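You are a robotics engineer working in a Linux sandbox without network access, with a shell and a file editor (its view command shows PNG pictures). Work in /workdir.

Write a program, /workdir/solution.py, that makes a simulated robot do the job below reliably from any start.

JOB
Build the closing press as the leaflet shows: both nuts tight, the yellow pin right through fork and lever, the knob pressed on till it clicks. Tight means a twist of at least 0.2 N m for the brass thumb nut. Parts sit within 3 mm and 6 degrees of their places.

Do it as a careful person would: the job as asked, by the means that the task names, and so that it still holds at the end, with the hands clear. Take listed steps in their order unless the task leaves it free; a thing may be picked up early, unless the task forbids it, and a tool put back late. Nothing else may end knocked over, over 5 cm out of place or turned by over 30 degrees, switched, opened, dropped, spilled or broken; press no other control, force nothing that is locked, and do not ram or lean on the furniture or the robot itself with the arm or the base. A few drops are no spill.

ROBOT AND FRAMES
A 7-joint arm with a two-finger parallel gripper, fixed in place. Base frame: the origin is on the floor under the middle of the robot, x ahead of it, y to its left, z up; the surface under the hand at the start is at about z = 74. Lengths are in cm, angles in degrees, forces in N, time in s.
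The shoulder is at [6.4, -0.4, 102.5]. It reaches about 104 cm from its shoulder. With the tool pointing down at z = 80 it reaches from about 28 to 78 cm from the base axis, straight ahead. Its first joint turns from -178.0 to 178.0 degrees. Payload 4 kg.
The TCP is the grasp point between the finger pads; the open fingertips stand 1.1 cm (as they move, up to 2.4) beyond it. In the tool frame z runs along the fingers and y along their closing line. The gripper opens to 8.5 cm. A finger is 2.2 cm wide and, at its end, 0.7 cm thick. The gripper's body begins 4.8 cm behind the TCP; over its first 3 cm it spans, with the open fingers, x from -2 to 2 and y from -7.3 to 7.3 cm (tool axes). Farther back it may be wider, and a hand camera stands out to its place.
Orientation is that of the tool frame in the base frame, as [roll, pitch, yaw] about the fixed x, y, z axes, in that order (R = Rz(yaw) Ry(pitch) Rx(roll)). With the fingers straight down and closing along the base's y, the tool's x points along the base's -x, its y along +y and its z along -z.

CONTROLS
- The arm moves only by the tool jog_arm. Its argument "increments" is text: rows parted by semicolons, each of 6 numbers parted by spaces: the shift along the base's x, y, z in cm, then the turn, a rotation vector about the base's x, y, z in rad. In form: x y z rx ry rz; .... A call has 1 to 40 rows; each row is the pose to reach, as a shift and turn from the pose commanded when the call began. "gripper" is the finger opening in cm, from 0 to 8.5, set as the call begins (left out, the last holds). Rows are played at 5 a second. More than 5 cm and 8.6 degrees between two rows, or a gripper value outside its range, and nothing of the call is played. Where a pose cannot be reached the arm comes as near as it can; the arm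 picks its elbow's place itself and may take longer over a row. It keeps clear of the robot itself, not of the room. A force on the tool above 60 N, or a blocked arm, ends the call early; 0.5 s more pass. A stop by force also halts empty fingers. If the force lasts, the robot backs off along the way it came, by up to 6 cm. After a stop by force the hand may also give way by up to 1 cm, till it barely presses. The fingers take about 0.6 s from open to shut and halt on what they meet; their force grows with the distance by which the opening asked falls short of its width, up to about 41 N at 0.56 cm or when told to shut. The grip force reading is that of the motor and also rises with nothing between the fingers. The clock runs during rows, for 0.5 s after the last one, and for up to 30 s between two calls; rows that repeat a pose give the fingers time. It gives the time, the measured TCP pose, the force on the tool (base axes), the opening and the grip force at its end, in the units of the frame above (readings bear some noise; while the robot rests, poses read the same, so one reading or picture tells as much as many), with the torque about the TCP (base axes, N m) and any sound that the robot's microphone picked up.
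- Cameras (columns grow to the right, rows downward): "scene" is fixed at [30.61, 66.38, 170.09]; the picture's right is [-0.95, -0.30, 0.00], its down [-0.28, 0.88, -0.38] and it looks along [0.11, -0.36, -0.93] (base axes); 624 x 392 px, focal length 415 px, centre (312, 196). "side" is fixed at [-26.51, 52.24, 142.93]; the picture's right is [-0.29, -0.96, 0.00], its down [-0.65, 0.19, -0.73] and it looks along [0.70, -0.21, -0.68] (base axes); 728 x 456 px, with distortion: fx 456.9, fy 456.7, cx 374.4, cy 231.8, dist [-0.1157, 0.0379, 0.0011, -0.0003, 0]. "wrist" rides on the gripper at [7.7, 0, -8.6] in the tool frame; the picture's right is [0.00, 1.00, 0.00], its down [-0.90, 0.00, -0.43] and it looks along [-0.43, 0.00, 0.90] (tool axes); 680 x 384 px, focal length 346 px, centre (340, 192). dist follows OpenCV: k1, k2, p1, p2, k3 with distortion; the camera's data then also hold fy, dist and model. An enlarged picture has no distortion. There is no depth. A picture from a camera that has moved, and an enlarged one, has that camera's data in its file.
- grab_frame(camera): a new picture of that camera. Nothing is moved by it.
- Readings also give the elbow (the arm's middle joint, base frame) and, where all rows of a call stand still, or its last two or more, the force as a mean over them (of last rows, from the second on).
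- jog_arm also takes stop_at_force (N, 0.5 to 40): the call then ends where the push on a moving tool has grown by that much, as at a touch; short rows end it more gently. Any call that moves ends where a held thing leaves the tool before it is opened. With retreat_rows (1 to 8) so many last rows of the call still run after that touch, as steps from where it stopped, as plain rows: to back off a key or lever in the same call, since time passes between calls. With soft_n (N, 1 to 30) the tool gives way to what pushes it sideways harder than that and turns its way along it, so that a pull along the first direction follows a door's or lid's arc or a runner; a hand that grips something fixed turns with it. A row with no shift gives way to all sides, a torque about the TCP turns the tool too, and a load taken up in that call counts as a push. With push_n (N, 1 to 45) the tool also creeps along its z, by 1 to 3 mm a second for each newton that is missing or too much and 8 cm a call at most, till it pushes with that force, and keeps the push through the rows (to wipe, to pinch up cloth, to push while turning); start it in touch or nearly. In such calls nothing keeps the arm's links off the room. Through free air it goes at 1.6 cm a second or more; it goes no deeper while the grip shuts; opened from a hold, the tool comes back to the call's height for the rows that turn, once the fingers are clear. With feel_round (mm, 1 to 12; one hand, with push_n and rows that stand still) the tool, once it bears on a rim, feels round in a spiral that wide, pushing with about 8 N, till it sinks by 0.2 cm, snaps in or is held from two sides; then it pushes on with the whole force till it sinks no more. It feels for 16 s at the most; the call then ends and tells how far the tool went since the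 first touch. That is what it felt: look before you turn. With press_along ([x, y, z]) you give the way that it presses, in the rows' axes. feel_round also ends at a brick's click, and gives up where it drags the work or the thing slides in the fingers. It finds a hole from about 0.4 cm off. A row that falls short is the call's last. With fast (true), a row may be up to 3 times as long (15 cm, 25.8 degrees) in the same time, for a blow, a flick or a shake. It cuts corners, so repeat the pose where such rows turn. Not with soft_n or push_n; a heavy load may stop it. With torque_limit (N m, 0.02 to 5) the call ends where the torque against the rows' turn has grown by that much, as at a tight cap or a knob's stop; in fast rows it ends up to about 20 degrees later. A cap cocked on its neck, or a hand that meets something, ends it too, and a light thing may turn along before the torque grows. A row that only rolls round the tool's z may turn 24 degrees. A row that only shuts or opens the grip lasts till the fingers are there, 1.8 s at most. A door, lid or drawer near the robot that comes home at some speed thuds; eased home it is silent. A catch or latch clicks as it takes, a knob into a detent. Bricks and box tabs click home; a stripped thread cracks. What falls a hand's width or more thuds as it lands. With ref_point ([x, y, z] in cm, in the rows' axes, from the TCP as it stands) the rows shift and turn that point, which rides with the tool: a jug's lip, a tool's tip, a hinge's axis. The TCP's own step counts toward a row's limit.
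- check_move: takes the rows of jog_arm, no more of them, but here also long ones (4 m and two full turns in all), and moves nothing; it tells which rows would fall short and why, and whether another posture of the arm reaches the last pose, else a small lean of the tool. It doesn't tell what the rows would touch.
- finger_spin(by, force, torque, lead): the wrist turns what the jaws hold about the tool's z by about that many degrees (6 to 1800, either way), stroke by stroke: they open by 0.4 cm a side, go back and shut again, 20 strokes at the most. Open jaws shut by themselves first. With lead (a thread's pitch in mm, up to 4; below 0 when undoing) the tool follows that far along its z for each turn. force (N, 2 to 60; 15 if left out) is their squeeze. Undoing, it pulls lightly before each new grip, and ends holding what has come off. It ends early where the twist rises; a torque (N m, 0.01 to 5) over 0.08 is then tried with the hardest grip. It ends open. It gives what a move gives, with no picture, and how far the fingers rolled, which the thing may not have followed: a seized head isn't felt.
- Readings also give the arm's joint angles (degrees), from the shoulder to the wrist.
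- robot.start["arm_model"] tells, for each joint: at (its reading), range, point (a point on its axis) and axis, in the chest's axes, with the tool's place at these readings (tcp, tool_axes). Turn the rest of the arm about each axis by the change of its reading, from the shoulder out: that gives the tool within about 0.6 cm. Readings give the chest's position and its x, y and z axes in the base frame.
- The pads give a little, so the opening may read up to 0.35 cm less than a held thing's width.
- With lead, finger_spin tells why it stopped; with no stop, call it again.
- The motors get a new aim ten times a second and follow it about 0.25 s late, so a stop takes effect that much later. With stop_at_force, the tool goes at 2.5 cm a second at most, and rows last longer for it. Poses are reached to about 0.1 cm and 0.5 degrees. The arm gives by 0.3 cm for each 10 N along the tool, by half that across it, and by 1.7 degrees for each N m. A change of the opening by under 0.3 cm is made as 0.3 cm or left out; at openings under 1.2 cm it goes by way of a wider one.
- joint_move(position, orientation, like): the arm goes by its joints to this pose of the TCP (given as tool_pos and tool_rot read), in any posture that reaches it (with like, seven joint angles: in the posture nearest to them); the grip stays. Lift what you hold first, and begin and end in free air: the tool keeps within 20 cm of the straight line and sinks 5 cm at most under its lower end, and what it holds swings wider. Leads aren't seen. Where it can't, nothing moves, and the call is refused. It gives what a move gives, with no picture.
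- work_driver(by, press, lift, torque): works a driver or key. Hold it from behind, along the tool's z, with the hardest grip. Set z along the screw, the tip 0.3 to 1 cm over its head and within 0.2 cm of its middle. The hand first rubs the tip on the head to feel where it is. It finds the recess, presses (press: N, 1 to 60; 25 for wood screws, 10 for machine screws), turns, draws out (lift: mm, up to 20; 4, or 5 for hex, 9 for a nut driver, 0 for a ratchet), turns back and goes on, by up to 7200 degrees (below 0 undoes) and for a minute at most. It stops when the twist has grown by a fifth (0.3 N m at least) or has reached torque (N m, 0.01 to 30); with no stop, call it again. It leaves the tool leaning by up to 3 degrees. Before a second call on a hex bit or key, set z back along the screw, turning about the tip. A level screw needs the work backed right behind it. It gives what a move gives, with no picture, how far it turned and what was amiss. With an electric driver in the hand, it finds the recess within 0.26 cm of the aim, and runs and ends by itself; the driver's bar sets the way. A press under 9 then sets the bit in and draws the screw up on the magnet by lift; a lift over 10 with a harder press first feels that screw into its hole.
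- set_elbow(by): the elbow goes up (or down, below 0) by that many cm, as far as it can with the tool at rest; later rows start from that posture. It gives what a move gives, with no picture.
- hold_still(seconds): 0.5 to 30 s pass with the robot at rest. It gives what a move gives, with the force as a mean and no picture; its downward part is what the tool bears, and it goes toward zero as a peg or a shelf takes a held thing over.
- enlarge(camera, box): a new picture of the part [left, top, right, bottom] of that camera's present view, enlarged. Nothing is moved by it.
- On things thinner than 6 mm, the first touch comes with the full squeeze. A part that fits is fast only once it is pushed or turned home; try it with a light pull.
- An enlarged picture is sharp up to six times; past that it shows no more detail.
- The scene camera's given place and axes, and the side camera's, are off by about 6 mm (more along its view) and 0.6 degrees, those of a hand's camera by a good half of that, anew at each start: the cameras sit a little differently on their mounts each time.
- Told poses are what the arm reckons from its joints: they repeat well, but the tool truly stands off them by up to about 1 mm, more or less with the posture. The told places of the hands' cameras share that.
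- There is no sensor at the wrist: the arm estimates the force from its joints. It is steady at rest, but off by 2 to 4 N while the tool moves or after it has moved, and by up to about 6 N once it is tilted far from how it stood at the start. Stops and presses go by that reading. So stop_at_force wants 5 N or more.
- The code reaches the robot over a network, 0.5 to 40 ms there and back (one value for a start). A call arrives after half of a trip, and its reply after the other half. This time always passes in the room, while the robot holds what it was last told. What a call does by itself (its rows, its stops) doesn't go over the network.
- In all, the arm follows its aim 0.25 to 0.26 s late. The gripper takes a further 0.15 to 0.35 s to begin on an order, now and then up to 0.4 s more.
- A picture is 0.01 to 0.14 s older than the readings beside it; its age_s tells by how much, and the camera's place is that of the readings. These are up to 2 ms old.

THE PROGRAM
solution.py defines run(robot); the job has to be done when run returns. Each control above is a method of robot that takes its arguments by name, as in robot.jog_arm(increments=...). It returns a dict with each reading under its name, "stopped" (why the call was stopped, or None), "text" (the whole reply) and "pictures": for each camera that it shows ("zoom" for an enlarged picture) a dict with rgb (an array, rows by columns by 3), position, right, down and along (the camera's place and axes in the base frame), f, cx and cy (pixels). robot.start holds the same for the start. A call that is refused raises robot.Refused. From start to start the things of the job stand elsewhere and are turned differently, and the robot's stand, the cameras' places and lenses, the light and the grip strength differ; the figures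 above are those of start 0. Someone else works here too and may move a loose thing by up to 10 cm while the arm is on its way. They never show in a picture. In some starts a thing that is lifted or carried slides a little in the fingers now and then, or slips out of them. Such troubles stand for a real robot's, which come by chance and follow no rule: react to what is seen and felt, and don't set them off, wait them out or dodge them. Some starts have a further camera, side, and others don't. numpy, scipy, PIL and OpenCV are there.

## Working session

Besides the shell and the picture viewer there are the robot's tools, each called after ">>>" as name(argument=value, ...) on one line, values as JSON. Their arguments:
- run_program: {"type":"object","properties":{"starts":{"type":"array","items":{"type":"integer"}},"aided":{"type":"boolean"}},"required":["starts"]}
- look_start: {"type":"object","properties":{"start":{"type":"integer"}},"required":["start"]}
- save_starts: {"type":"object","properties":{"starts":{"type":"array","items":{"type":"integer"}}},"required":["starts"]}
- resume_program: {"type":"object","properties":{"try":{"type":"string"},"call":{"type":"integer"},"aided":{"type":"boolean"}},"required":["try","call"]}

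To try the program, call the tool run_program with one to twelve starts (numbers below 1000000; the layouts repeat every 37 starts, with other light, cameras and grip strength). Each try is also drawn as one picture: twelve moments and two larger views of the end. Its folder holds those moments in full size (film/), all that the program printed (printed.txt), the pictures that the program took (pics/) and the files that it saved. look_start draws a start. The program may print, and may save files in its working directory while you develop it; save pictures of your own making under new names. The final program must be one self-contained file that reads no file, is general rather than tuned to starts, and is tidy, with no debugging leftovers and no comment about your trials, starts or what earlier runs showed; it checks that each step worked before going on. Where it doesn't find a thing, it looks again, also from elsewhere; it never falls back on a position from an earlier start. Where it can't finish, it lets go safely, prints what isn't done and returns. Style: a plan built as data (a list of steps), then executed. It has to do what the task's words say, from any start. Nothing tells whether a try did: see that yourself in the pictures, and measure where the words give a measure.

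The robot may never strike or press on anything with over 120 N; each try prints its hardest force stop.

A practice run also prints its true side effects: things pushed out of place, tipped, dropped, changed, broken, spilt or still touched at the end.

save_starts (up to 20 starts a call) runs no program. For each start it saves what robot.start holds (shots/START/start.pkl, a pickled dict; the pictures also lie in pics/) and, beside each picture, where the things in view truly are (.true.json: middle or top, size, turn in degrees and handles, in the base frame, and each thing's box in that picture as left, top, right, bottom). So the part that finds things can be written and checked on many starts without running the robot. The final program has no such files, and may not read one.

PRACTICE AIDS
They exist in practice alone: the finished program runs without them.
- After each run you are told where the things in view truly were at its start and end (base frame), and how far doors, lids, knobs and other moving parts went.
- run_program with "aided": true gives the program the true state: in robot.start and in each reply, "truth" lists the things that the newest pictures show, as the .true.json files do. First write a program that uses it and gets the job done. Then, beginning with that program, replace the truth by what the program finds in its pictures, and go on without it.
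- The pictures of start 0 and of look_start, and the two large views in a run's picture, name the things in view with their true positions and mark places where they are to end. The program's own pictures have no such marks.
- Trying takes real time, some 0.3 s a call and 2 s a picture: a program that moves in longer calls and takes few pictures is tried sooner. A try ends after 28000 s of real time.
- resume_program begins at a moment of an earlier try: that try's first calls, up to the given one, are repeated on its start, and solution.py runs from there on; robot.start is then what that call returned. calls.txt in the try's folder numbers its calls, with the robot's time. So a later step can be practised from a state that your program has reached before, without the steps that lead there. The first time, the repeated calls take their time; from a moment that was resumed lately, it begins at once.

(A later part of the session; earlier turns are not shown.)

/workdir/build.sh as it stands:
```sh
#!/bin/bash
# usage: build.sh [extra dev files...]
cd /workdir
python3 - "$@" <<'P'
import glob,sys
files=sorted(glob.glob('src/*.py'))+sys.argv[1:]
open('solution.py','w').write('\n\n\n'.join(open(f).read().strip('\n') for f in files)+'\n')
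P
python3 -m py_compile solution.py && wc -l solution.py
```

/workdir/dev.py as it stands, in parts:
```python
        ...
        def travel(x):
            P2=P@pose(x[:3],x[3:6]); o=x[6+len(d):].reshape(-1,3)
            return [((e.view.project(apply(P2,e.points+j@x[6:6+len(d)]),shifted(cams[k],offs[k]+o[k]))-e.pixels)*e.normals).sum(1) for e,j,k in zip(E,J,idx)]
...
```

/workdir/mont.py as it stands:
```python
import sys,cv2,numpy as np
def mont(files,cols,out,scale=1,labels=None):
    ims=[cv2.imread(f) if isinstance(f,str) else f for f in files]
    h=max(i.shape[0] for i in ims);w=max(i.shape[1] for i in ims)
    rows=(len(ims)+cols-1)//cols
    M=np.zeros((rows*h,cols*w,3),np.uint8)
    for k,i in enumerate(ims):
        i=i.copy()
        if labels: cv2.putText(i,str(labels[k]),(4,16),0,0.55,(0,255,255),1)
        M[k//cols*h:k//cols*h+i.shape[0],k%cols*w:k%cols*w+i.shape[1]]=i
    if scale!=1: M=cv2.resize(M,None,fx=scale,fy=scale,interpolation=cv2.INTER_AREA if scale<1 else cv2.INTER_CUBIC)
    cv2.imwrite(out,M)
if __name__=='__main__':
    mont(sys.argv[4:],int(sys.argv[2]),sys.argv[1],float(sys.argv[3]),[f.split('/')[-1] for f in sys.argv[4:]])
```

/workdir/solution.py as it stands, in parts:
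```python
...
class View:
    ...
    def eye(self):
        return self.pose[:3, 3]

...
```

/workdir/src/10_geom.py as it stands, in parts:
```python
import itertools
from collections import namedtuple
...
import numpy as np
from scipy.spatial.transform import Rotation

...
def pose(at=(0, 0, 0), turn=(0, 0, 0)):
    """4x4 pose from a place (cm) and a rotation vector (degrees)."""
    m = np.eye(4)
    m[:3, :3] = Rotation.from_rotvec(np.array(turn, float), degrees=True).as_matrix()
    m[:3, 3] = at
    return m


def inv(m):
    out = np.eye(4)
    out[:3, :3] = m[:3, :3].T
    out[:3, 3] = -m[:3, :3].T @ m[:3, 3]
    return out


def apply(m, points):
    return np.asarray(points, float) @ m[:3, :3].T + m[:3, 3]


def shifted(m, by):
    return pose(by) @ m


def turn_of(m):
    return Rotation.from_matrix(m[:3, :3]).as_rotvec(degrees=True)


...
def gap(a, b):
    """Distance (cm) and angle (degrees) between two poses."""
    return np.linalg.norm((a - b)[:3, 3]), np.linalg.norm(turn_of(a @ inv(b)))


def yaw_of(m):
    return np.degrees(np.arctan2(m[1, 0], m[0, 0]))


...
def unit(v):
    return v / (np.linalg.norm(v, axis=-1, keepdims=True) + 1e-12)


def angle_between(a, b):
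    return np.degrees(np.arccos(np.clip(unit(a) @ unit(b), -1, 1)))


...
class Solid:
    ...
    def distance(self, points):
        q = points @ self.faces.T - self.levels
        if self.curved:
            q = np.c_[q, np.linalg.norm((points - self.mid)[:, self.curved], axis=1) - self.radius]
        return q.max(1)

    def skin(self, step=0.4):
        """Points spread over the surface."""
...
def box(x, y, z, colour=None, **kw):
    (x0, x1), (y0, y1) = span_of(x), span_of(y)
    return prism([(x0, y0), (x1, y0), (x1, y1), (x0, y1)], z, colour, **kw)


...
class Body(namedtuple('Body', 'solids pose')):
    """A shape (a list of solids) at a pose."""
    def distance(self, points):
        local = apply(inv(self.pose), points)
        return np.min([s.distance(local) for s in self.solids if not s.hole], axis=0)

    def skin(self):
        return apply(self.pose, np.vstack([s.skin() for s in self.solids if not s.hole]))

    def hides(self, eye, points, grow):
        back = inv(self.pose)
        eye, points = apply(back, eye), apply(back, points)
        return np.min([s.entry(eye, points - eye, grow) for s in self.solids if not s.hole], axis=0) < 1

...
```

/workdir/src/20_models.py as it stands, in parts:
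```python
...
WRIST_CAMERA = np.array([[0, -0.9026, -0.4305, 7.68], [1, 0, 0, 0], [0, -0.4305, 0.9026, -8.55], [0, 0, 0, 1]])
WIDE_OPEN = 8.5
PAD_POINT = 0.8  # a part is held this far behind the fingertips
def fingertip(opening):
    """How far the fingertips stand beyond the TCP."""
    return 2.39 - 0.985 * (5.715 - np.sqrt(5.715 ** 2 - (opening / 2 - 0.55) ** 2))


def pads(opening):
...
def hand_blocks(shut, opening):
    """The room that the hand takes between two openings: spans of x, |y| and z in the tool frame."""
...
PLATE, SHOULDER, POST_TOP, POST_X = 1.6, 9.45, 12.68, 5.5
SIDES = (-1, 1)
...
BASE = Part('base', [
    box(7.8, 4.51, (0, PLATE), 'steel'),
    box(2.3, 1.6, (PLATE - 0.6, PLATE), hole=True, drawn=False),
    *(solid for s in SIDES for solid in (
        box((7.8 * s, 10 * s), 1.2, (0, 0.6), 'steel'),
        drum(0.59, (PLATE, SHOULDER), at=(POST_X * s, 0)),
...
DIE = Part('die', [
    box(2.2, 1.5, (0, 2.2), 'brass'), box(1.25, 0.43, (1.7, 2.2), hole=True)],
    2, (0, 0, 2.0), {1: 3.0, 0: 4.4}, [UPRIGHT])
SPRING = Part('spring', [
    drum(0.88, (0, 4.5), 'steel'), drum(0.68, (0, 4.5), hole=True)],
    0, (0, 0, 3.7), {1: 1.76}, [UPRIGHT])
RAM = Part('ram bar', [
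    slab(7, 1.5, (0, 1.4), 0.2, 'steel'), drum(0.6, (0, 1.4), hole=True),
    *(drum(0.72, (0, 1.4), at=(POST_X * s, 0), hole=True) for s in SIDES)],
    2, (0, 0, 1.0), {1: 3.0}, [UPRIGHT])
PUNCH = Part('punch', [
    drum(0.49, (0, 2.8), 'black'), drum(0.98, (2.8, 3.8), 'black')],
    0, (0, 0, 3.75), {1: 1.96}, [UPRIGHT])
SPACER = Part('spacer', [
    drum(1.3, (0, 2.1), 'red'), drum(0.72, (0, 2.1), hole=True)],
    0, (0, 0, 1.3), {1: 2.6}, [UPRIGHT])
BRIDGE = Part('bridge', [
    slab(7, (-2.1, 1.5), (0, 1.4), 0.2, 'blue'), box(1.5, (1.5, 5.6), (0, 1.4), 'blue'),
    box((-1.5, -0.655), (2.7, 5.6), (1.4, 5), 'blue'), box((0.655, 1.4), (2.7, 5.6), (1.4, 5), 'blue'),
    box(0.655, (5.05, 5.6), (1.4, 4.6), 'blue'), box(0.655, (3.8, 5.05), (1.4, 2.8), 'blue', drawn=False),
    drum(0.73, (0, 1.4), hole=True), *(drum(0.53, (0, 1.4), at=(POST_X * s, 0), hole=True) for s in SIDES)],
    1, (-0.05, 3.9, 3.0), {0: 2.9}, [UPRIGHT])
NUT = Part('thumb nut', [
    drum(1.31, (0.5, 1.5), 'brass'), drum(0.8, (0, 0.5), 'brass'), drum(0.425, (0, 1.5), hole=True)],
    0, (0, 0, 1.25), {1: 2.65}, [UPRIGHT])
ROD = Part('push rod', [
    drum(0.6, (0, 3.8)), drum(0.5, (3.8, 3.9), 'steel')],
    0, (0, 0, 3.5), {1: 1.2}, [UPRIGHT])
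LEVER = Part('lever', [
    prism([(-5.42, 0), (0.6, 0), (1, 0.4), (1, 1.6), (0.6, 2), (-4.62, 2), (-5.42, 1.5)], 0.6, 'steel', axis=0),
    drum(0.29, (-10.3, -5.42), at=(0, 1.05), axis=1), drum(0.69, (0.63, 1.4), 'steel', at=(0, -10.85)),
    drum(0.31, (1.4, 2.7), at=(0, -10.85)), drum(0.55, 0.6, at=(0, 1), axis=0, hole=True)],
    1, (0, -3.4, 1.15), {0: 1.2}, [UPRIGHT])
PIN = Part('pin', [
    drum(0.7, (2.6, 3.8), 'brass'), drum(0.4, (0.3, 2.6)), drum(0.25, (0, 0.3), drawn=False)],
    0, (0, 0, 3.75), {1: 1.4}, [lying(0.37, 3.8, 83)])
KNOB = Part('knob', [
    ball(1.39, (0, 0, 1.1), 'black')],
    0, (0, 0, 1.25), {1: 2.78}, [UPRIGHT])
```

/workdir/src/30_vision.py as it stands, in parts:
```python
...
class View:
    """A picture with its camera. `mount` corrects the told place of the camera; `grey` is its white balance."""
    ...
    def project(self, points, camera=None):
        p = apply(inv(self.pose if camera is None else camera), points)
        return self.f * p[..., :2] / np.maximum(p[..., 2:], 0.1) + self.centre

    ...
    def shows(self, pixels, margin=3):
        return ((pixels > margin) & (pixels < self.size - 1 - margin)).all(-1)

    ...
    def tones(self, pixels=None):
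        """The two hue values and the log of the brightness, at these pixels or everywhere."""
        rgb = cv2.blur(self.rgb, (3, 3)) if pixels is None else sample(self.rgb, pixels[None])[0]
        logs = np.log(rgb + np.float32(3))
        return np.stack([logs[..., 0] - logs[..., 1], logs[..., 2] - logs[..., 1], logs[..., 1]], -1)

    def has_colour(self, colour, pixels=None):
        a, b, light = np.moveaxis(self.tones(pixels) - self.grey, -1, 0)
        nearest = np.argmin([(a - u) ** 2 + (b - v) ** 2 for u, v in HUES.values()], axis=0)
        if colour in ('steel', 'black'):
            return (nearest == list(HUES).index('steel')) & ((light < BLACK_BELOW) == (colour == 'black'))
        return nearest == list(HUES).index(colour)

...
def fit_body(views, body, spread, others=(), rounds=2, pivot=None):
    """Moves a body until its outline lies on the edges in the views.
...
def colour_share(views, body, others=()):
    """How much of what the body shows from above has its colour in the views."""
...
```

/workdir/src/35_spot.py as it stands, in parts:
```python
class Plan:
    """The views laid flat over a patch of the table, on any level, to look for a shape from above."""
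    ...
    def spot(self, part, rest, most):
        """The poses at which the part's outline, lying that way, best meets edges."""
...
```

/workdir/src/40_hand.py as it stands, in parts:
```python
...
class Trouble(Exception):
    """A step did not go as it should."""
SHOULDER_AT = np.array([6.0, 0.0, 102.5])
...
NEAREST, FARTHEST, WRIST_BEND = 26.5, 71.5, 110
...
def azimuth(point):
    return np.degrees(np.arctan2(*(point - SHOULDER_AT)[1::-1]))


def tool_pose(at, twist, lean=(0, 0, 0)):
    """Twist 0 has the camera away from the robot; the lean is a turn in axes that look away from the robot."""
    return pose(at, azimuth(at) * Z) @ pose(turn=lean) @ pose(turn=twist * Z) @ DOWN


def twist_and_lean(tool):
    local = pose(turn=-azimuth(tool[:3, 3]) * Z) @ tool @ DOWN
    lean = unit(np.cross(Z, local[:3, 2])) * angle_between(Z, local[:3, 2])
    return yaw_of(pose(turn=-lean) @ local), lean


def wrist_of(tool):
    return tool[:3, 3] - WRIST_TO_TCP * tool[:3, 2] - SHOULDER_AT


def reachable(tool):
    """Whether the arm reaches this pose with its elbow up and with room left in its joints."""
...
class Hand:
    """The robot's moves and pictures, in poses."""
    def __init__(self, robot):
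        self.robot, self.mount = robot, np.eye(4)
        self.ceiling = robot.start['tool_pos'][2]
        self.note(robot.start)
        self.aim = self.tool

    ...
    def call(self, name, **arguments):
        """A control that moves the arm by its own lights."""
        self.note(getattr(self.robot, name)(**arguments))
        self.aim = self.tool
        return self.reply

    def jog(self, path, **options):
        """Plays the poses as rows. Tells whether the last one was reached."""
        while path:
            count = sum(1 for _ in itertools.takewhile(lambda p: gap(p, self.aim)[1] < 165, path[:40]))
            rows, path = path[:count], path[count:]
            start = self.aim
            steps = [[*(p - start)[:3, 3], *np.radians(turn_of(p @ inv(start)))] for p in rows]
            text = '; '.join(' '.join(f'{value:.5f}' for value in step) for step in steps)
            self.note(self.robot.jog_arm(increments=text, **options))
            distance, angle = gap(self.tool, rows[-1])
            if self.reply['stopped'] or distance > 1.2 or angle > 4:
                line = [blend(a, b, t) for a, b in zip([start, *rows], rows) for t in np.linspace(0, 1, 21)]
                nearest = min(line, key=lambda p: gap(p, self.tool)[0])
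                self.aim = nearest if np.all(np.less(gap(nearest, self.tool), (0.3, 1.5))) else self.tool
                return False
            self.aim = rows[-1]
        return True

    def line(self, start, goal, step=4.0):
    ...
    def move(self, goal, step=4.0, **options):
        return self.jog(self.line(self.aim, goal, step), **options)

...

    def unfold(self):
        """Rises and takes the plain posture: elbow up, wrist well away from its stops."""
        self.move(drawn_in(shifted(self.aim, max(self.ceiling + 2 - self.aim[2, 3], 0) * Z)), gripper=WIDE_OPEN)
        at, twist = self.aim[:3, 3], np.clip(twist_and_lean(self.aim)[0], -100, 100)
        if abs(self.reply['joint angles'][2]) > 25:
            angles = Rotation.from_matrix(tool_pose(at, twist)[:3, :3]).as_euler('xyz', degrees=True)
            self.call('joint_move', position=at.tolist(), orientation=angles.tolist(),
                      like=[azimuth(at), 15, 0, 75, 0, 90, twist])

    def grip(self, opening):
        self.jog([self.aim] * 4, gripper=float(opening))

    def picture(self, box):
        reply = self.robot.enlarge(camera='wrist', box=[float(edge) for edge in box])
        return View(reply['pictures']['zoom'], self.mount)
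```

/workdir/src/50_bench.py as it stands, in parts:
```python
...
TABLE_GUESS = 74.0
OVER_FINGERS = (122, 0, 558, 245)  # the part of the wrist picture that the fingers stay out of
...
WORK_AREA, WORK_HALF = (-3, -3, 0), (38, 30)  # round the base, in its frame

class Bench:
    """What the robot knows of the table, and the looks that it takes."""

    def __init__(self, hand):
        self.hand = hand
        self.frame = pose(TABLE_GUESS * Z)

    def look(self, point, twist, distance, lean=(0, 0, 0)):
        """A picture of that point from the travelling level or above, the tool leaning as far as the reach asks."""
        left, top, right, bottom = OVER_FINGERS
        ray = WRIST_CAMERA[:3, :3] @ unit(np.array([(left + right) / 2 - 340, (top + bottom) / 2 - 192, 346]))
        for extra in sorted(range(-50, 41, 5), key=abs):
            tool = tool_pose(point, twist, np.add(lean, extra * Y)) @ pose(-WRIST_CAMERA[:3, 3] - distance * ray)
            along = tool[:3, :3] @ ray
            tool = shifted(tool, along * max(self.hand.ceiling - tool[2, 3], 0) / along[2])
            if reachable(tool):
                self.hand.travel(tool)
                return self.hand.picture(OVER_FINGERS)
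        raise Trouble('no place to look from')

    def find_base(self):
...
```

```bash
cd /workdir; python3 - <<'E'
s=open('src/40_hand.py').read()
a=s.index('    def unfold(self)'); 
s=s[:a]+'''    def unfold(self):
        """Rises and takes the plain posture: elbow up, wrist well away from its stops."""
        at = SHOULDER_AT * (X + Y) + apply(pose(turn=azimuth(self.aim[:3, 3]) * Z), [46, 0, self.ceiling])
        twist = np.clip(self.reply['joint angles'][6], -100, 100)
        self.travel(tool_pose(at, twist), gripper=WIDE_OPEN)
        if abs(self.reply['joint angles'][2]) > 40:
            angles = Rotation.from_matrix(self.aim[:3, :3]).as_euler('xyz', degrees=True)
            with contextlib.suppress(self.robot.Refused):
                self.call('joint_move', position=at.tolist(), orientation=angles.tolist(),
                          like=[azimuth(at), 20, 0, 70, 0, 90, twist])

    def settle(self, goal, tolerance=0.025):
        """Brings the measured pose to the goal; the joints' friction leaves it up to a millimetre off the aim."""
        for _ in range(3):
            if gap(self.tool, goal)[0] > tolerance:
                self.move(shifted(self.aim, 0.8 * (goal - self.tool)[:3, 3]))

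    def grip(self, opening):
        self.jog([self.aim] * 4, gripper=float(opening))

    def fingers(self):
        """The hand as a body, for what it hides."""
        blocks = hand_blocks(self.opening, self.opening)[1:3]
        backs = [box(x, (s * (y[0] + 0.3), s * y[1]), z) for x, y, z in blocks for s in SIDES]
        return Body(pads(self.opening) + backs, self.tool)

    def picture(self, box):
        reply = self.robot.enlarge(camera='wrist', box=[float(edge) for edge in box])
        return View(reply['pictures']['zoom'], self.mount, self.grey)

    def close_up(self, points, margin=0.7):
        """A picture enlarged to hold these points and a margin (cm) round them."""
        p = apply(inv(self.tool @ WRIST_CAMERA @ self.mount), points)
        depth = np.maximum(p[:, 2:], 1)
        low, high = (np.clip(pick(FOCAL * (p[:, :2] + s * margin) / depth, axis=0) + PICTURE / 2, 0, PICTURE)
                     for pick, s in ((np.min, -1), (np.max, 1)))
        half = PICTURE / 2 * max(*(high - low) / PICTURE, 0.3)
        middle = np.clip((low + high) / 2, half, PICTURE - half)
        return self.picture(np.round([*(middle - half), *(middle + half)]))
'''
s=s.replace("self.robot, self.mount = robot, np.eye(4)","self.robot, self.mount, self.grey = robot, np.eye(4), None")
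open('src/40_hand.py','w').write(s)
s=open('src/10_geom.py').read()
s=s.replace("import itertools","import contextlib\nimport itertools")
open('src/10_geom.py','w').write(s)
s=open('src/20_models.py').read()
s=s.replace("WIDE_OPEN = 8.5","PICTURE, FOCAL = np.array([680, 384]), 346\nWIDE_OPEN = 8.5")
open('src/20_models.py','w').write(s)

s=open('src/50_bench.py').read()
s=s.replace('''        self.frame = pose(TABLE_GUESS * Z)
''','''        self.frame = pose(TABLE_GUESS * Z)
        self.built, self.loose = [], []
''')
s=s.replace('''class Bench:''','''Thing = namedtuple('Thing', 'part pose')


def body_of(thing):
    return Body(thing.part.solids, thing.pose)


def middle_of(thing):
    return apply(thing.pose, np.mean([s.mid for s in thing.part.solids], axis=0))


class Bench:''')
s=s.replace('''        left, top, right, bottom = OVER_FINGERS
        ray = WRIST_CAMERA[:3, :3] @ unit(np.array([(left + right) / 2 - 340, (top + bottom) / 2 - 192, 346]))
''','''        ray = WRIST_CAMERA[:3, :3] @ unit(np.r_[np.reshape(OVER_FINGERS, (2, 2)).mean(0) - PICTURE / 2, FOCAL])
''')
s=s.replace("self.hand.travel(tool)\n","self.hand.travel(tool, **options)\n").replace("distance, lean=(0, 0, 0)):","distance, lean=(0, 0, 0), **options):")
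a=s.index("        return True\n")
s=s[:a]+'''        plate = apply(self.frame, [(x, y, PLATE) for x in (-3, 0, 3) for y in (-3, 3)])
        hand.grey = np.median([v.tones(v.project(plate)) for v in views], axis=(0, 1))
        self.built = [Thing(BASE, self.frame)]
        return True

    def candidates(self, views, plan, part, rest, taken):
        """Where the part may lie that way, the likeliest first, leaving out the room of the things `taken`."""
        found = []
        for at, edges in plan.spot(part, rest, 10):
            middle = middle_of(Thing(part, at))
            column = middle + np.arange(-2, 3)[:, None] * Z
            if all(body_of(other).distance(column).min() > 0.3 for other in taken):
                found.append((edges * (0.3 + colour_share(views, Body(part.solids, at))), at))
        return [Thing(part, at) for merit, at in sorted(found, key=lambda f: -f[0]) if merit > 0.4]

    def survey(self, wanted):
        """Looks over the whole work area and notes where the wanted parts lie."""
        spots = [(x, y) for x in (-23, -2, 19) for y in (-16, 9)]
        views = [self.look(apply(self.frame, [x, y, 0]), twist, 42)
                 for twist, order in ((80, spots), (-80, spots[::-1])) for x, y in order]
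        fine, coarse = (Plan(views, self.frame @ pose(WORK_AREA), WORK_HALF, cell) for cell in (0.14, 0.25))
        self.loose = []
        for part in PLAINEST_FIRST:
            count = sum(p is part for p in wanted)
            if count:
                plan = coarse if part in (RAM, BRIDGE, LEVER) else fine
                self.loose += self.candidates(views, plan, part, part.rests[0], self.built + self.loose)[:count]

    def examine(self, thing):
        """Looks at a noted thing from three sides. Gives it as it lies now (or None), and what stands round it."""
        part, middle = thing.part, middle_of(thing)
        side = np.sign(self.hand.reply['joint angles'][6]) or 1
        views = [self.look(middle, side * twist, 33, gripper=WIDE_OPEN) for twist in (95, 0, -95)]
        self.loose = [other for other in self.loose if other is not thing]
        patch = self.frame @ pose(apply(inv(self.frame), middle) * (X + Y))
        twins = [other for other in self.loose if other.part is part]
        for guess in self.guesses(views, patch, thing, self.built + twins):
            others = [body_of(o) for o in self.built + self.loose if gap(o.pose, guess.pose)[0] < 14]
            turn = 0 if guess.pose[2, 2] ** 2 > 0.9 and not part.fold else 5
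            fit = fit_body(views, body_of(guess), (0.3, 0.3, 0.1, 0, 0, turn), others, pivot=pose(middle_of(guess)))
            found = Thing(part, fit.pose)
            if fit.score > 0.55 and colour_share(views, body_of(found), others) > 0.3:
                self.loose.append(found)
                return found, self.obstacles(views, found)
        return None, None

    def guesses(self, views, patch, thing, taken):
        yield thing
        plan = Plan(views, patch, (16, 16), 0.14)
        for rest in thing.part.rests:
            yield from self.candidates(views, plan, thing.part, rest, taken)[:3]

    def obstacles(self, views, thing):
        """Points on all that stands near the thing: the known bodies, and the room that no view sees through."""
        known = [other for other in self.built + self.loose if gap(other.pose, thing.pose)[0] < 30]
        steps, levels = np.arange(-14, 14.1, 0.4), np.arange(0.4, 16, 0.5)
        grid = np.stack(np.meshgrid(steps, steps, levels, indexing='ij'), -1)
        grid = grid + [*middle_of(thing)[:2], self.frame[2, 3]]
        seen, free = np.zeros((2, *grid.shape[:3]), int)
        for view in views:
            pixels = view.project(grid)
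            shown = view.shows(pixels)
            columns, rows = np.rint(pixels[shown]).astype(int).T
            seen += shown
            free[shown] |= ~strange_pixels(view, [body_of(other) for other in known])[rows, columns]
        full = (seen > 1) & ~free.astype(bool)
        inside = 0.4 * cv2.distanceTransform(full[:, :, :2].any(2).astype(np.uint8), cv2.DIST_L2, 3)
        full &= (levels < 6 + 1.4 * inside[..., None]) & (inside[..., None] > 0)
        shell = full & ~ndimage.binary_erosion(full, border_value=1)
        return np.vstack([grid[shell], *(body_of(other).skin() for other in known if other is not thing)])


def strange_pixels(view, bodies):
    """Where a view shows neither the table, nor what lies beyond its edge, nor one of these bodies."""
    def disc(size):
        return cv2.getStructuringElement(cv2.MORPH_ELLIPSE, (size, size))

    def hull(mask, pixels):
        cv2.fillConvexPoly(mask, cv2.convexHull(np.clip(pixels, -3000, 3000).astype(np.int32)), 1)

    mat = cv2.morphologyEx(view.has_colour('mat').astype(np.uint8), cv2.MORPH_OPEN, disc(3))
    table, known = np.zeros((2, *mat.shape), np.uint8)
    hull(table, np.argwhere(mat)[:, ::-1] if mat.any() else np.zeros((1, 2)))
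    pale = view.has_colour('steel') & (view.tones()[..., 2] - view.grey[2] > -0.4)
    pale = cv2.morphologyEx(cv2.morphologyEx(pale.astype(np.uint8), cv2.MORPH_OPEN, disc(5)), cv2.MORPH_CLOSE, disc(61))
    for body in bodies:
        for solid in body.solids:
            hull(known, view.project(apply(body.pose, solid.skin())))
    strange = (table | pale) & (1 - mat) & (1 - cv2.dilate(known, disc(13)))
    return cv2.morphologyEx(strange, cv2.MORPH_OPEN, disc(7)).astype(bool)
'''
open('src/50_bench.py','w').write(s)
s=open('src/10_geom.py').read()
s=s.replace("from scipy.spatial","from scipy import ndimage\nfrom scipy.spatial")
open('src/10_geom.py','w').write(s)
open('src/20_models.py','a').write("PLAINEST_FIRST = [BRIDGE, RAM, DIE, SPACER, NUT, KNOB, LEVER, PIN, PUNCH, ROD, SPRING]\n")
E
cat > src/60_grip.py <<'E'
# ---------------------------------------------------------------- choosing a grip

PLAY = 1.0  # how much wider than a part the fingers open
MARGINS = np.array([0.12, 0.15, 0.3, 0.4, 0.4, 0.4, 0.4, 0.4, 0.5])  # the least room round each of hand_blocks
LEANS = range(-50, 51, 5)

# tool: the pose that takes the part; in_hand: the part in the tool frame; seat: the part where it is let go.
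Grip = namedtuple('Grip', 'cost tool width in_hand seat')


def effort(tool, width, obstacles, table):
    """How awkward a tool pose is, with the fingers round a part of that width; inf where it cannot be."""
    if not reachable(tool):
        return np.inf
    blocks = hand_blocks(width, width + PLAY)
    ends = blocks[:, :, :].copy()
    ends[:, 1, 0] = -ends[:, 1, 1]
    if tool[2, 3] + (ends * tool[2, :3, None]).min(2).sum(1).min() < table + 0.1:
        return np.inf
    local = apply(inv(tool), obstacles)
    local[:, 1] = np.abs(local[:, 1])
    outside = np.maximum(blocks[:, None, :, 0] - local, local - blocks[:, None, :, 1]).clip(0)
    room = (np.sqrt(np.einsum('ijk,ijk->ij', outside, outside).min(1, initial=99)) / MARGINS).min()
    if room < 1:
        return np.inf
    twist, lean = twist_and_lean(tool)
    stretch = np.linalg.norm(wrist_of(tool))
    return (np.linalg.norm(lean) + 40 / min(room, 5) + 0.02 * abs(twist) + 0.6 * max(abs(twist) - 120, 0)
            + 2 * max(stretch - FARTHEST + 3, NEAREST + 2 - stretch, 0))


def holds(thing, table):
    """The tool poses that have the part between level pads: (tool, width, the part in the tool frame)."""
    part, at = thing
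    if part.fold:
        closings = [(s * at[:3, axis], width) for axis, width in part.widths.items() for s in SIDES
                    if abs(at[2, axis]) < 0.2]
    elif at[2, 2] ** 2 > 0.9:
        closings = [(pose(turn=yaw * Z)[:3, 1], part.widths[1]) for yaw in range(0, 360, 15)]
    else:
        closings = [(s * np.cross(Z, at[:3, 2]), part.widths[1]) for s in SIDES]
    for closing, width in closings:
        y = unit(closing * (X + Y))
        for lean in LEANS:
            tool = np.eye(4)
            tool[:3] = np.column_stack([np.cross(y, -Z), y, -Z, apply(at, part.hold)])
            tool = tool @ pose(turn=lean * Y)
            lowest = tool[2, 3] - 1.1 * abs(np.sin(np.radians(lean))) - PAD_POINT * np.cos(np.radians(lean))
            tool = shifted(tool, max(table + 0.16 - lowest, 0) * Z) @ pose((PAD_POINT - fingertip(width)) * Z)
            in_hand = inv(tool) @ at
            if not part.fold:
                in_hand = in_hand @ pose(turn=-yaw_of(inv(in_hand) @ pose(turn=90 * Z)) * -Z)
            yield tool, width, in_hand


def best_grip(thing, around, seats, seat_effort, table):
    """The grip that is least awkward at both ends, or None. seat_effort(tool, width) rates the far end."""
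    best, far_end = None, {}
    near = around[np.linalg.norm(around - middle_of(thing), axis=1) < 22]
    for tool, width, in_hand in sorted(holds(thing, table), key=lambda hold: hold[0][2, 2]):
        if best and 8 + angle_between(tool[:3, 2], -Z) + 8 > best.cost:
            break
        cost = effort(tool, width, near, table)
        if np.isfinite(cost):
            key = np.round(in_hand, 1).__add__(0).tobytes()
            if key not in far_end:
                far_end[key] = min(((seat_effort(seat @ inv(in_hand), width), k) for k, seat in enumerate(seats)))
            more, index = far_end[key]
            if cost + more < (best.cost if best else np.inf):
                best = Grip(cost + more, tool, width, in_hand, seats[index])
    return best
E
python3 - <<'E'
import sys; sys.path.insert(0,'/workdir')
from dev import *
th=Thing(SPACER,pose((50,10,74),33*Z))
for t,w,ih in list(holds(th,74))[::60]: print(np.round(ih[:3].ravel(),2))
E
```

```text
[-0.    0.64 -0.77  1.16  1.   -0.    0.    0.   -0.   -0.77 -0.64  2.52]
[ 0.    0.77  0.64 -0.95  1.   -0.    0.    0.    0.    0.64 -0.77  2.67]
[-0.    0.91  0.42 -0.57  1.    0.    0.    0.   -0.    0.42 -0.91  2.76]
[ 0.    0.98  0.17 -0.23  1.   -0.    0.   -0.    0.    0.17 -0.98  2.82]
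[-0.    1.   -0.09  0.11  1.    0.    0.    0.    0.   -0.09 -1.    2.84]
[ 0.    0.94 -0.34  0.44  1.   -0.    0.   -0.   -0.   -0.34 -0.94  2.76]
[ 0.    0.82 -0.57  0.83  1.   -0.    0.    0.   -0.   -0.57 -0.82  2.73]
[ 0.    0.64 -0.77  1.16  1.   -0.    0.    0.   -0.   -0.77 -0.64  2.52]
[ 0.    0.77  0.64 -0.95  1.   -0.    0.    0.    0.    0.64 -0.77  2.67]
```

```bash
cd /workdir; python3 - <<'E'
s=open('src/60_grip.py').read()
s=s.replace("in_hand = in_hand @ pose(turn=-yaw_of(inv(in_hand) @ pose(turn=90 * Z)) * -Z)","in_hand = in_hand @ pose(turn=np.degrees(np.arctan2(-in_hand[1, 0], in_hand[1, 1])) * Z)")
s=s.replace("key = np.round(in_hand, 1).__add__(0).tobytes()","key = tuple(np.round(in_hand, 2).flat)")
s=s.replace("blocks[:, :, :].copy()","blocks.copy()")
open('src/60_grip.py','w').write(s)
E
cat > src/70_build.py <<'E'
# ---------------------------------------------------------------- building

TOUCH = 7  # N: a guarded move ends here


def variants(part, seat):
    """The poses in which the part fills its seat equally well."""
    return [seat @ pose(turn=turn * Z) for turn in np.arange(0, 360, 360 / (part.fold or 24))]


class Builder:
    """Fetches parts and fits them. `held` is the part in the fingers, with its pose in the tool frame."""

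    def __init__(self, robot):
        self.hand = Hand(robot)
        self.bench = Bench(self.hand)
        self.held, self.width = None, None

    @property
    def table(self):
        return self.bench.frame[2, 3]

    def host(self, step):
        return next(thing for thing in self.bench.built if thing.part is step.host)

    def press_skin(self):
        return np.vstack([body_of(thing).skin() for thing in self.bench.built])

    def find(self, part, wanted):
        for again in range(3):
            if again:
                self.bench.survey(wanted)
            for thing in [t for t in self.bench.loose if t.part is part]:
                found, around = self.bench.examine(thing)
                if found:
                    return found, around
        raise Trouble(f'the {part.name} is not to be seen')

    def fetch(self, step, wanted):
        """Ends with the part in the fingers, held so that it can go into its seat. Gives the seat, in the host's frame."""
        host, press = self.host(step).pose, self.press_skin()

        def seat_effort(tool, width):
            if angle_between(tool[:3, 2], -Z) > step.lean:
                return np.inf
            sight = 25 * (1 - tool[:3, 0] @ host[:3, :3] @ step.camera) if step.camera is not None else 0
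            return effort(tool, width, press, self.table) + sight

        for _ in range(3):
            thing, around = self.find(step.part, wanted)
            grip = best_grip(thing, around, variants(step.part, host @ step.seat), seat_effort, self.table)
            if grip:
                self.take(thing, grip)
                return inv(host) @ grip.seat
            raise Trouble('no grip')

    def take(self, thing, grip):
        hand, part = self.hand, thing.part
        top = body_of(thing).skin()[:, 2].max()
        tips = apply(grip.tool, fingertip(grip.width) * Z)
        rise = (min(top - tips[2], 3) + 1.8) * Z
        hand.travel(shifted(grip.tool, rise), gripper=grip.width + PLAY)
        view = hand.close_up(body_of(thing).skin(), 1.2)
        others = [hand.fingers(), *(body_of(t) for t in self.bench.built)]
        turn = 0 if thing.pose[2, 2] ** 2 > 0.9 and not part.fold else 2
        fit = fit_body([view], body_of(thing), (0.25, 0.25, 0, 0, 0, turn), others, pivot=pose(middle_of(thing)))
        if fit.score < 0.45 or colour_share([view], Body(part.solids, fit.pose), others) < 0.2:
            raise Trouble(f'the {part.name} is no longer where it was')
        tool = fit.pose @ inv(thing.pose) @ grip.tool
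        hand.move(shifted(tool, rise))
        if not hand.move(tool, step=0.5, stop_at_force=TOUCH):
            raise Trouble(f'the fingers met something on the way to the {part.name}')
        hand.settle(tool, 0.06)
        hand.grip(0)
        if not -0.45 < hand.opening - grip.width < 0.2:
            raise Trouble(f'the fingers missed the {part.name}')
        self.bench.loose = [other for other in self.bench.loose if other is not thing]
        self.held, self.width = Thing(part, grip.in_hand), hand.opening
        hand.move(shifted(hand.aim, 1.5 * Z), step=0.8)
        self.check_hold()

    def carried(self):
        return Thing(self.held.part, self.hand.tool @ self.held.pose)

    def check_hold(self):
        """Makes sure that the part is still in the fingers, and measures how it sits there."""
        hand, part = self.hand, self.held.part
        if hand.opening < self.width - 0.4:
            self.held = None
            raise Trouble(f'the {part.name} slipped out of the fingers')
        body = body_of(self.carried())
        view = hand.close_up(body.skin())
        others = [hand.fingers(), *(body_of(t) for t in self.bench.built)]
        pivot = hand.tool @ pose((fingertip(self.width) - PAD_POINT) * Z)
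        fit = fit_body([view], body, (0.3, 0.04, 0.3, 0.3, 3, 0.5), others, pivot=pivot)
        self.held = Thing(part, inv(hand.tool) @ fit.pose)

    def sight_host(self, step):
        """The host's pose as the hand's camera sees it from here."""
        hand, host = self.hand, self.host(step)
        view = hand.close_up(body_of(host).skin())
        others = [hand.fingers(), body_of(self.carried()), *(body_of(t) for t in self.bench.built if t is not host)]
        fit = fit_body([view], body_of(host), (0.1, 0.1, 0.1, 0, 0, 0.4), others)
        return fit.pose if fit.score > 0.5 else host.pose

    def line_up(self, step, seat):
        """Brings the part just short of where it enters. Gives the tool pose that has it home, and the way out."""
        hand, host = self.hand, self.host(step).pose
        out = (host @ seat)[:3, 2]
        hand.travel(shifted(host @ seat @ inv(self.held.pose), (step.entry + 1.2) * out))
        self.check_hold()
        home = self.sight_host(step) @ seat @ inv(self.held.pose)
        hand.move(shifted(home, (step.entry + 0.8) * out))
        hand.move(shifted(home, (step.entry + 0.3) * out), step=0.25, stop_at_force=TOUCH)
        hand.settle(shifted(home, (step.entry + 0.3) * out))
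        return home, out

    def advance(self, home, out, until, force=TOUCH, step=0.3):
        """Goes in along the axis, at the most till `until` is left. Gives what is left to go."""
        hand = self.hand
        hand.move(shifted(hand.aim, (until - (hand.aim - home)[:3, 3] @ out) * out), step=step, stop_at_force=force)
        return (hand.tool - home)[:3, 3] @ out

    def let_go(self):
        hand = self.hand
        hand.grip(self.width + PLAY)
        self.held = None
        hand.move(shifted(hand.aim, 2.5 * Z), step=1)

    def slide_in(self, step, seat):
        home, out = self.line_up(step, seat)
        left = self.advance(home, out, -0.15)
        note('left', left)
        if left > 0.4:
            raise Trouble(f'the {step.part.name} stuck')
        self.let_go()

    def inspect(self, step, seat):
        """Looks at the fitted part from two sides and takes it into the press if it sits where it should."""
        bench, hand = self.bench, self.hand
        thing = Thing(step.part, self.host(step).pose @ seat)
        side = np.sign(hand.reply['joint angles'][6]) or 1
        views = [bench.look(middle_of(thing), side * 70, 24, gripper=WIDE_OPEN),
                 bench.look(middle_of(thing), side * 40, 26, -45 * Y)]
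        others = [body_of(t) for t in bench.built]
        fit = fit_body(views, body_of(thing), (0.15, 0.15, 0.4, 2, 2, 2), others, pivot=pose(middle_of(thing)))
        bench.built.append(Thing(step.part, thing.pose))


# seat: the part's pose in the frame of its host; entry: how far it travels from where it enters to its seat;
# lean: how far the tool may lean there; camera: the side, in the host's frame, from which the seat shows best.
Step = namedtuple('Step', 'name part host seat entry fit lean camera', defaults=(Builder.slide_in, 50, None))

PLAN = [
    Step('die into the pocket', DIE, BASE, pose((0, 0, 1.0)), 0.6),
    Step('left spring', SPRING, BASE, pose((-POST_X, 0, PLATE)), 11.1),
    Step('right spring', SPRING, BASE, pose((POST_X, 0, PLATE)), 11.1),
    Step('ram bar onto the posts', RAM, BASE, pose((0, 0, 6.1)), 6.6),
    Step('punch into the ram bar', PUNCH, RAM, pose((0, 0, -1.4)), 2.8),
    Step('left spacer', SPACER, BASE, pose((-POST_X, 0, 7.5)), 5.2),
    Step('right spacer', SPACER, BASE, pose((POST_X, 0, 7.5)), 5.2),
    Step('bridge onto the posts', BRIDGE, BASE, pose((0, 0, 9.6)), 3.1),
]


def run(robot):
    builder = Builder(robot)
    builder.bench.find_base()
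    builder.bench.survey([step.part for step in PLAN] + [NUT, NUT, ROD, LEVER, PIN, KNOB])
    for index, step in enumerate(PLAN):
        note('STEP', step.name)
        seat = builder.fetch(step, [s.part for s in PLAN[index:]])
        step.fit(builder, step, seat)
        builder.inspect(step, seat)
E
cat > x/log.py <<'E'
import pickle as _pickle, sys as _sys, time as _time, traceback as _tb
np.set_printoptions(precision=3, suppress=True, linewidth=200)
_log = open('log.txt', 'w', buffering=1)
_S = dict(calls=0, pics=0, fits=[], builder=None, truth=None)
def note(*a):
    print(*[np.round(x, 3) if isinstance(x, (float, np.ndarray)) else x for x in a], file=_log)
_KIND = {'brass die': DIE, 'ram bar': RAM, 'black punch': PUNCH, 'blue bridge': BRIDGE, 'push rod': ROD, 'steel lever': LEVER,
         'yellow pivot pin': PIN, 'return spring': SPRING, 'red spacer': SPACER, 'black ball knob': KNOB, 'brass thumb nut': NUT}
_CENTRE = {'die': (0, 0, 1.1), 'ram bar': (0, 0, .7), 'punch': (0, 0, 1.9), 'bridge': (0, 1.75, 2.5), 'push rod': (0, 0, 1.95), 'lever': (0, -5.25, 1.35),
           'pin': (0, 0, 1.9), 'spring': (0, 0, 2.25), 'spacer': (0, 0, 1.05), 'knob': (0, 0, 1.25), 'thumb nut': (0, 0, .75)}
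def _truth_of(part, at):
    c = apply(at, _CENTRE[part.name]); T = [t for t in _S['truth'] or [] if _KIND.get(t['name']) is part]
    if not T: return ''
    t = min(T, key=lambda t: np.linalg.norm(c - t['centre']))
    return f"truth-fit {np.round(t['centre'] - c, 2)} tilt {t.get('tilt')} yaw {t.get('yaw')}"
class _Robot:
    def __init__(s, r): s.r = r; s.start = r.start; s.Refused = r.Refused
    def __getattr__(s, n):
        def f(**k):
            r = getattr(s.r, n)(**k); _S['calls'] += 1
            if r.get('truth'): _S['truth'] = r['truth']
            if n == 'enlarge': _S['pics'] += 1
            elif n != 'check_move':
                who = '<'.join(fr.name for fr in _tb.extract_stack()[-2:-7:-1] if fr.name not in ('jog', 'move', 'call', 'run', 'f', '_run'))
                extra = {a: b for a, b in k.items() if a != 'increments'}
                std = ('stopped', 'text', 'time_s', 'tool_pos', 'tool_rot', 'wrist_force', 'moment', 'width', 'grasp_force', 'joint angles', 'elbow', 'truth', 'pictures', 'chest position', 'chest axes', "joints allow a turn about the tool's z of")
                odd = {a: b for a, b in r.items() if a not in std}
                if 'look' not in who or r['stopped'] or odd:
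                    note(f"  #{_S['calls']} t{r['time_s']:.0f} {n if n != 'jog_arm' else ''} {who} {extra or ''} p{r['tool_pos']} F{r['wrist_force']} w{r['width']} q3={r['joint angles'][2]:.0f} q7={r['joint angles'][6]:.0f}", r['stopped'] or '', odd or '')
            return r
        return f
_View_init = View.__init__
def _vi(s, *a, **k): _View_init(s, *a, **k); s.number = _S['pics']
View.__init__ = _vi
_fit_body = fit_body
def _name(solids): return next((p for p in [BASE] + PLAINEST_FIRST if p.solids is solids), None)
def fit_body(views, body, spread, others=(), rounds=2, pivot=None):
    fit = _fit_body(views, body, spread, others, rounds, pivot)
    who = _sys._getframe(1).f_code.co_name; part = _name(body.solids)
    if who != 'calibrate':
        pv = pose(body.pose[:3, 3]) if pivot is None else pivot; d = inv(pv) @ fit.pose @ inv(body.pose) @ pv
        note(f" fit{len(_S['fits'])} {who} {part and part.name} score {fit.score:.2f} n{fit.count} d{d[:3, 3].round(2)} r{turn_of(d).round(1)}", _truth_of(part, fit.pose) if part and part is not BASE else '')
        _S['fits'].append(dict(who=who, part=part and part.name, pics=[v.number for v in views], cams=[v.pose for v in views], grey=views[0].grey, pose=body.pose, spread=spread, pivot=pivot, fit=tuple(fit),
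                               others=[((_name(o.solids).name if _name(o.solids) else _S['builder'].hand.opening), o.pose) for o in others]))
    return fit
_B_init = Builder.__init__
def _bi(s, r): _B_init(s, r); _S['builder'] = s
Builder.__init__ = _bi
_best = best_grip
def best_grip(thing, around, *a):
    t = _time.process_time(); g = _best(thing, around, *a)
    if g: note(' grip cost %.0f' % g.cost, 'pick', [np.round(v) for v in twist_and_lean(g.tool)], 'place', [np.round(v) for v in twist_and_lean(g.seat @ inv(g.in_hand))], 'r', np.linalg.norm((g.tool[:3, 3] - SHOULDER_AT)[:2]), len(around), 'cpu', _time.process_time() - t)
    else: note(' no grip'); _pickle.dump((thing.part.name, thing.pose, around), open('nogrip.pkl', 'wb'))
    return g
_T_init = Trouble.__init__
def _ti(s, *a): note('TROUBLE', *a); Exception.__init__(s, *a)
Trouble.__init__ = _ti
_run = run
def run(robot):
    t = _time.time()
    try: _run(_Robot(robot))
    except Trouble as e: print('Trouble', e)
    finally:
        b = _S['builder']
        _pickle.dump(dict(fits=_S['fits'], frame=b.bench.frame, mount=b.hand.mount), open('fits.pkl', 'wb'))
        print('real', round(_time.time() - t), 'cpu', round(_time.process_time()), 'pics', _S['pics'])
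E
./build.sh x/log.py
```

```text
1260 solution.py
```

>>> run_program(starts=[3], aided=true)

```text
start 3: the program ran to its end; ended at 146 s after 97 calls; force stops 0; side effects: press spring is still touched; picture: runs/012_start3/film.png
truly, at the start (base frame, cm): brass die middle [60.9, 21.5, 75.1], turned -21.0 degrees; ram bar middle [38.5, 28.1, 74.7], turned -98.0 degrees; black punch middle [52.2, -9.1, 75.9], turned 127.0 degrees; blue bridge middle [37.5, 0.6, 76.5], turned -54.0 degrees; push rod middle [55.8, 26.3, 75.9], turned -74.0 degrees; steel lever middle [28.8, 45.6, 75.4], turned 168.0 degrees; yellow pivot pin middle [62.0, 5.3, 74.6], turned 11.0 degrees; return spring middle [40.8, 16.4, 76.2], turned -21.0 degrees; red spacer middle [62.1, 11.0, 75.0], turned -92.0 degrees; return spring middle [35.8, 14.9, 76.2], turned -173.0 degrees; red spacer middle [55.6, 5.7, 75.0], turned -102.0 degrees; black ball knob middle [27.9, 20.4, 75.3], turned -63.0 degrees; brass thumb nut middle [45.9, 36.1, 74.7], turned 126.0 degrees; brass thumb nut middle [53.7, 35.7, 74.7], turned -59.0 degrees; pin rack middle [54.0, -2.5, 75.1], turned -90.0 degrees; leaflet middle [77.1, 21.0, 87.3], turned -94.0 degrees
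truly, at the end (base frame, cm): brass die middle [51.0, 15.5, 75.9], turned -90.0 degrees; ram bar middle [38.5, 28.1, 74.7], turned -98.0 degrees; black punch middle [52.2, -9.1, 75.9], turned 127.0 degrees; blue bridge middle [37.5, 0.6, 76.5], turned -54.0 degrees; push rod middle [55.8, 26.3, 75.9], turned -74.0 degrees; steel lever middle [28.8, 45.6, 75.4], turned 168.0 degrees; yellow pivot pin middle [62.0, 5.3, 74.6], turned 11.0 degrees; return spring middle [40.8, 16.4, 76.2], turned -21.0 degrees; red spacer middle [62.1, 11.0, 75.0], turned -92.0 degrees; return spring middle [51.0, 21.0, 85.6], turned -143.0 degrees; red spacer middle [55.6, 5.7, 75.0], turned -102.0 degrees; black ball knob middle [27.9, 20.4, 75.3], turned -63.0 degrees; brass thumb nut middle [45.9, 36.1, 74.7], turned 126.0 degrees; brass thumb nut middle [53.7, 35.7, 74.7], turned -59.0 degrees; leaflet middle [77.1, 21.0, 87.3], turned -94.0 degrees; pin rack middle [54.0, -2.5, 75.1], turned -90.0 degrees
Trouble the spring stuck
real 59 cpu 15 pics 36
```

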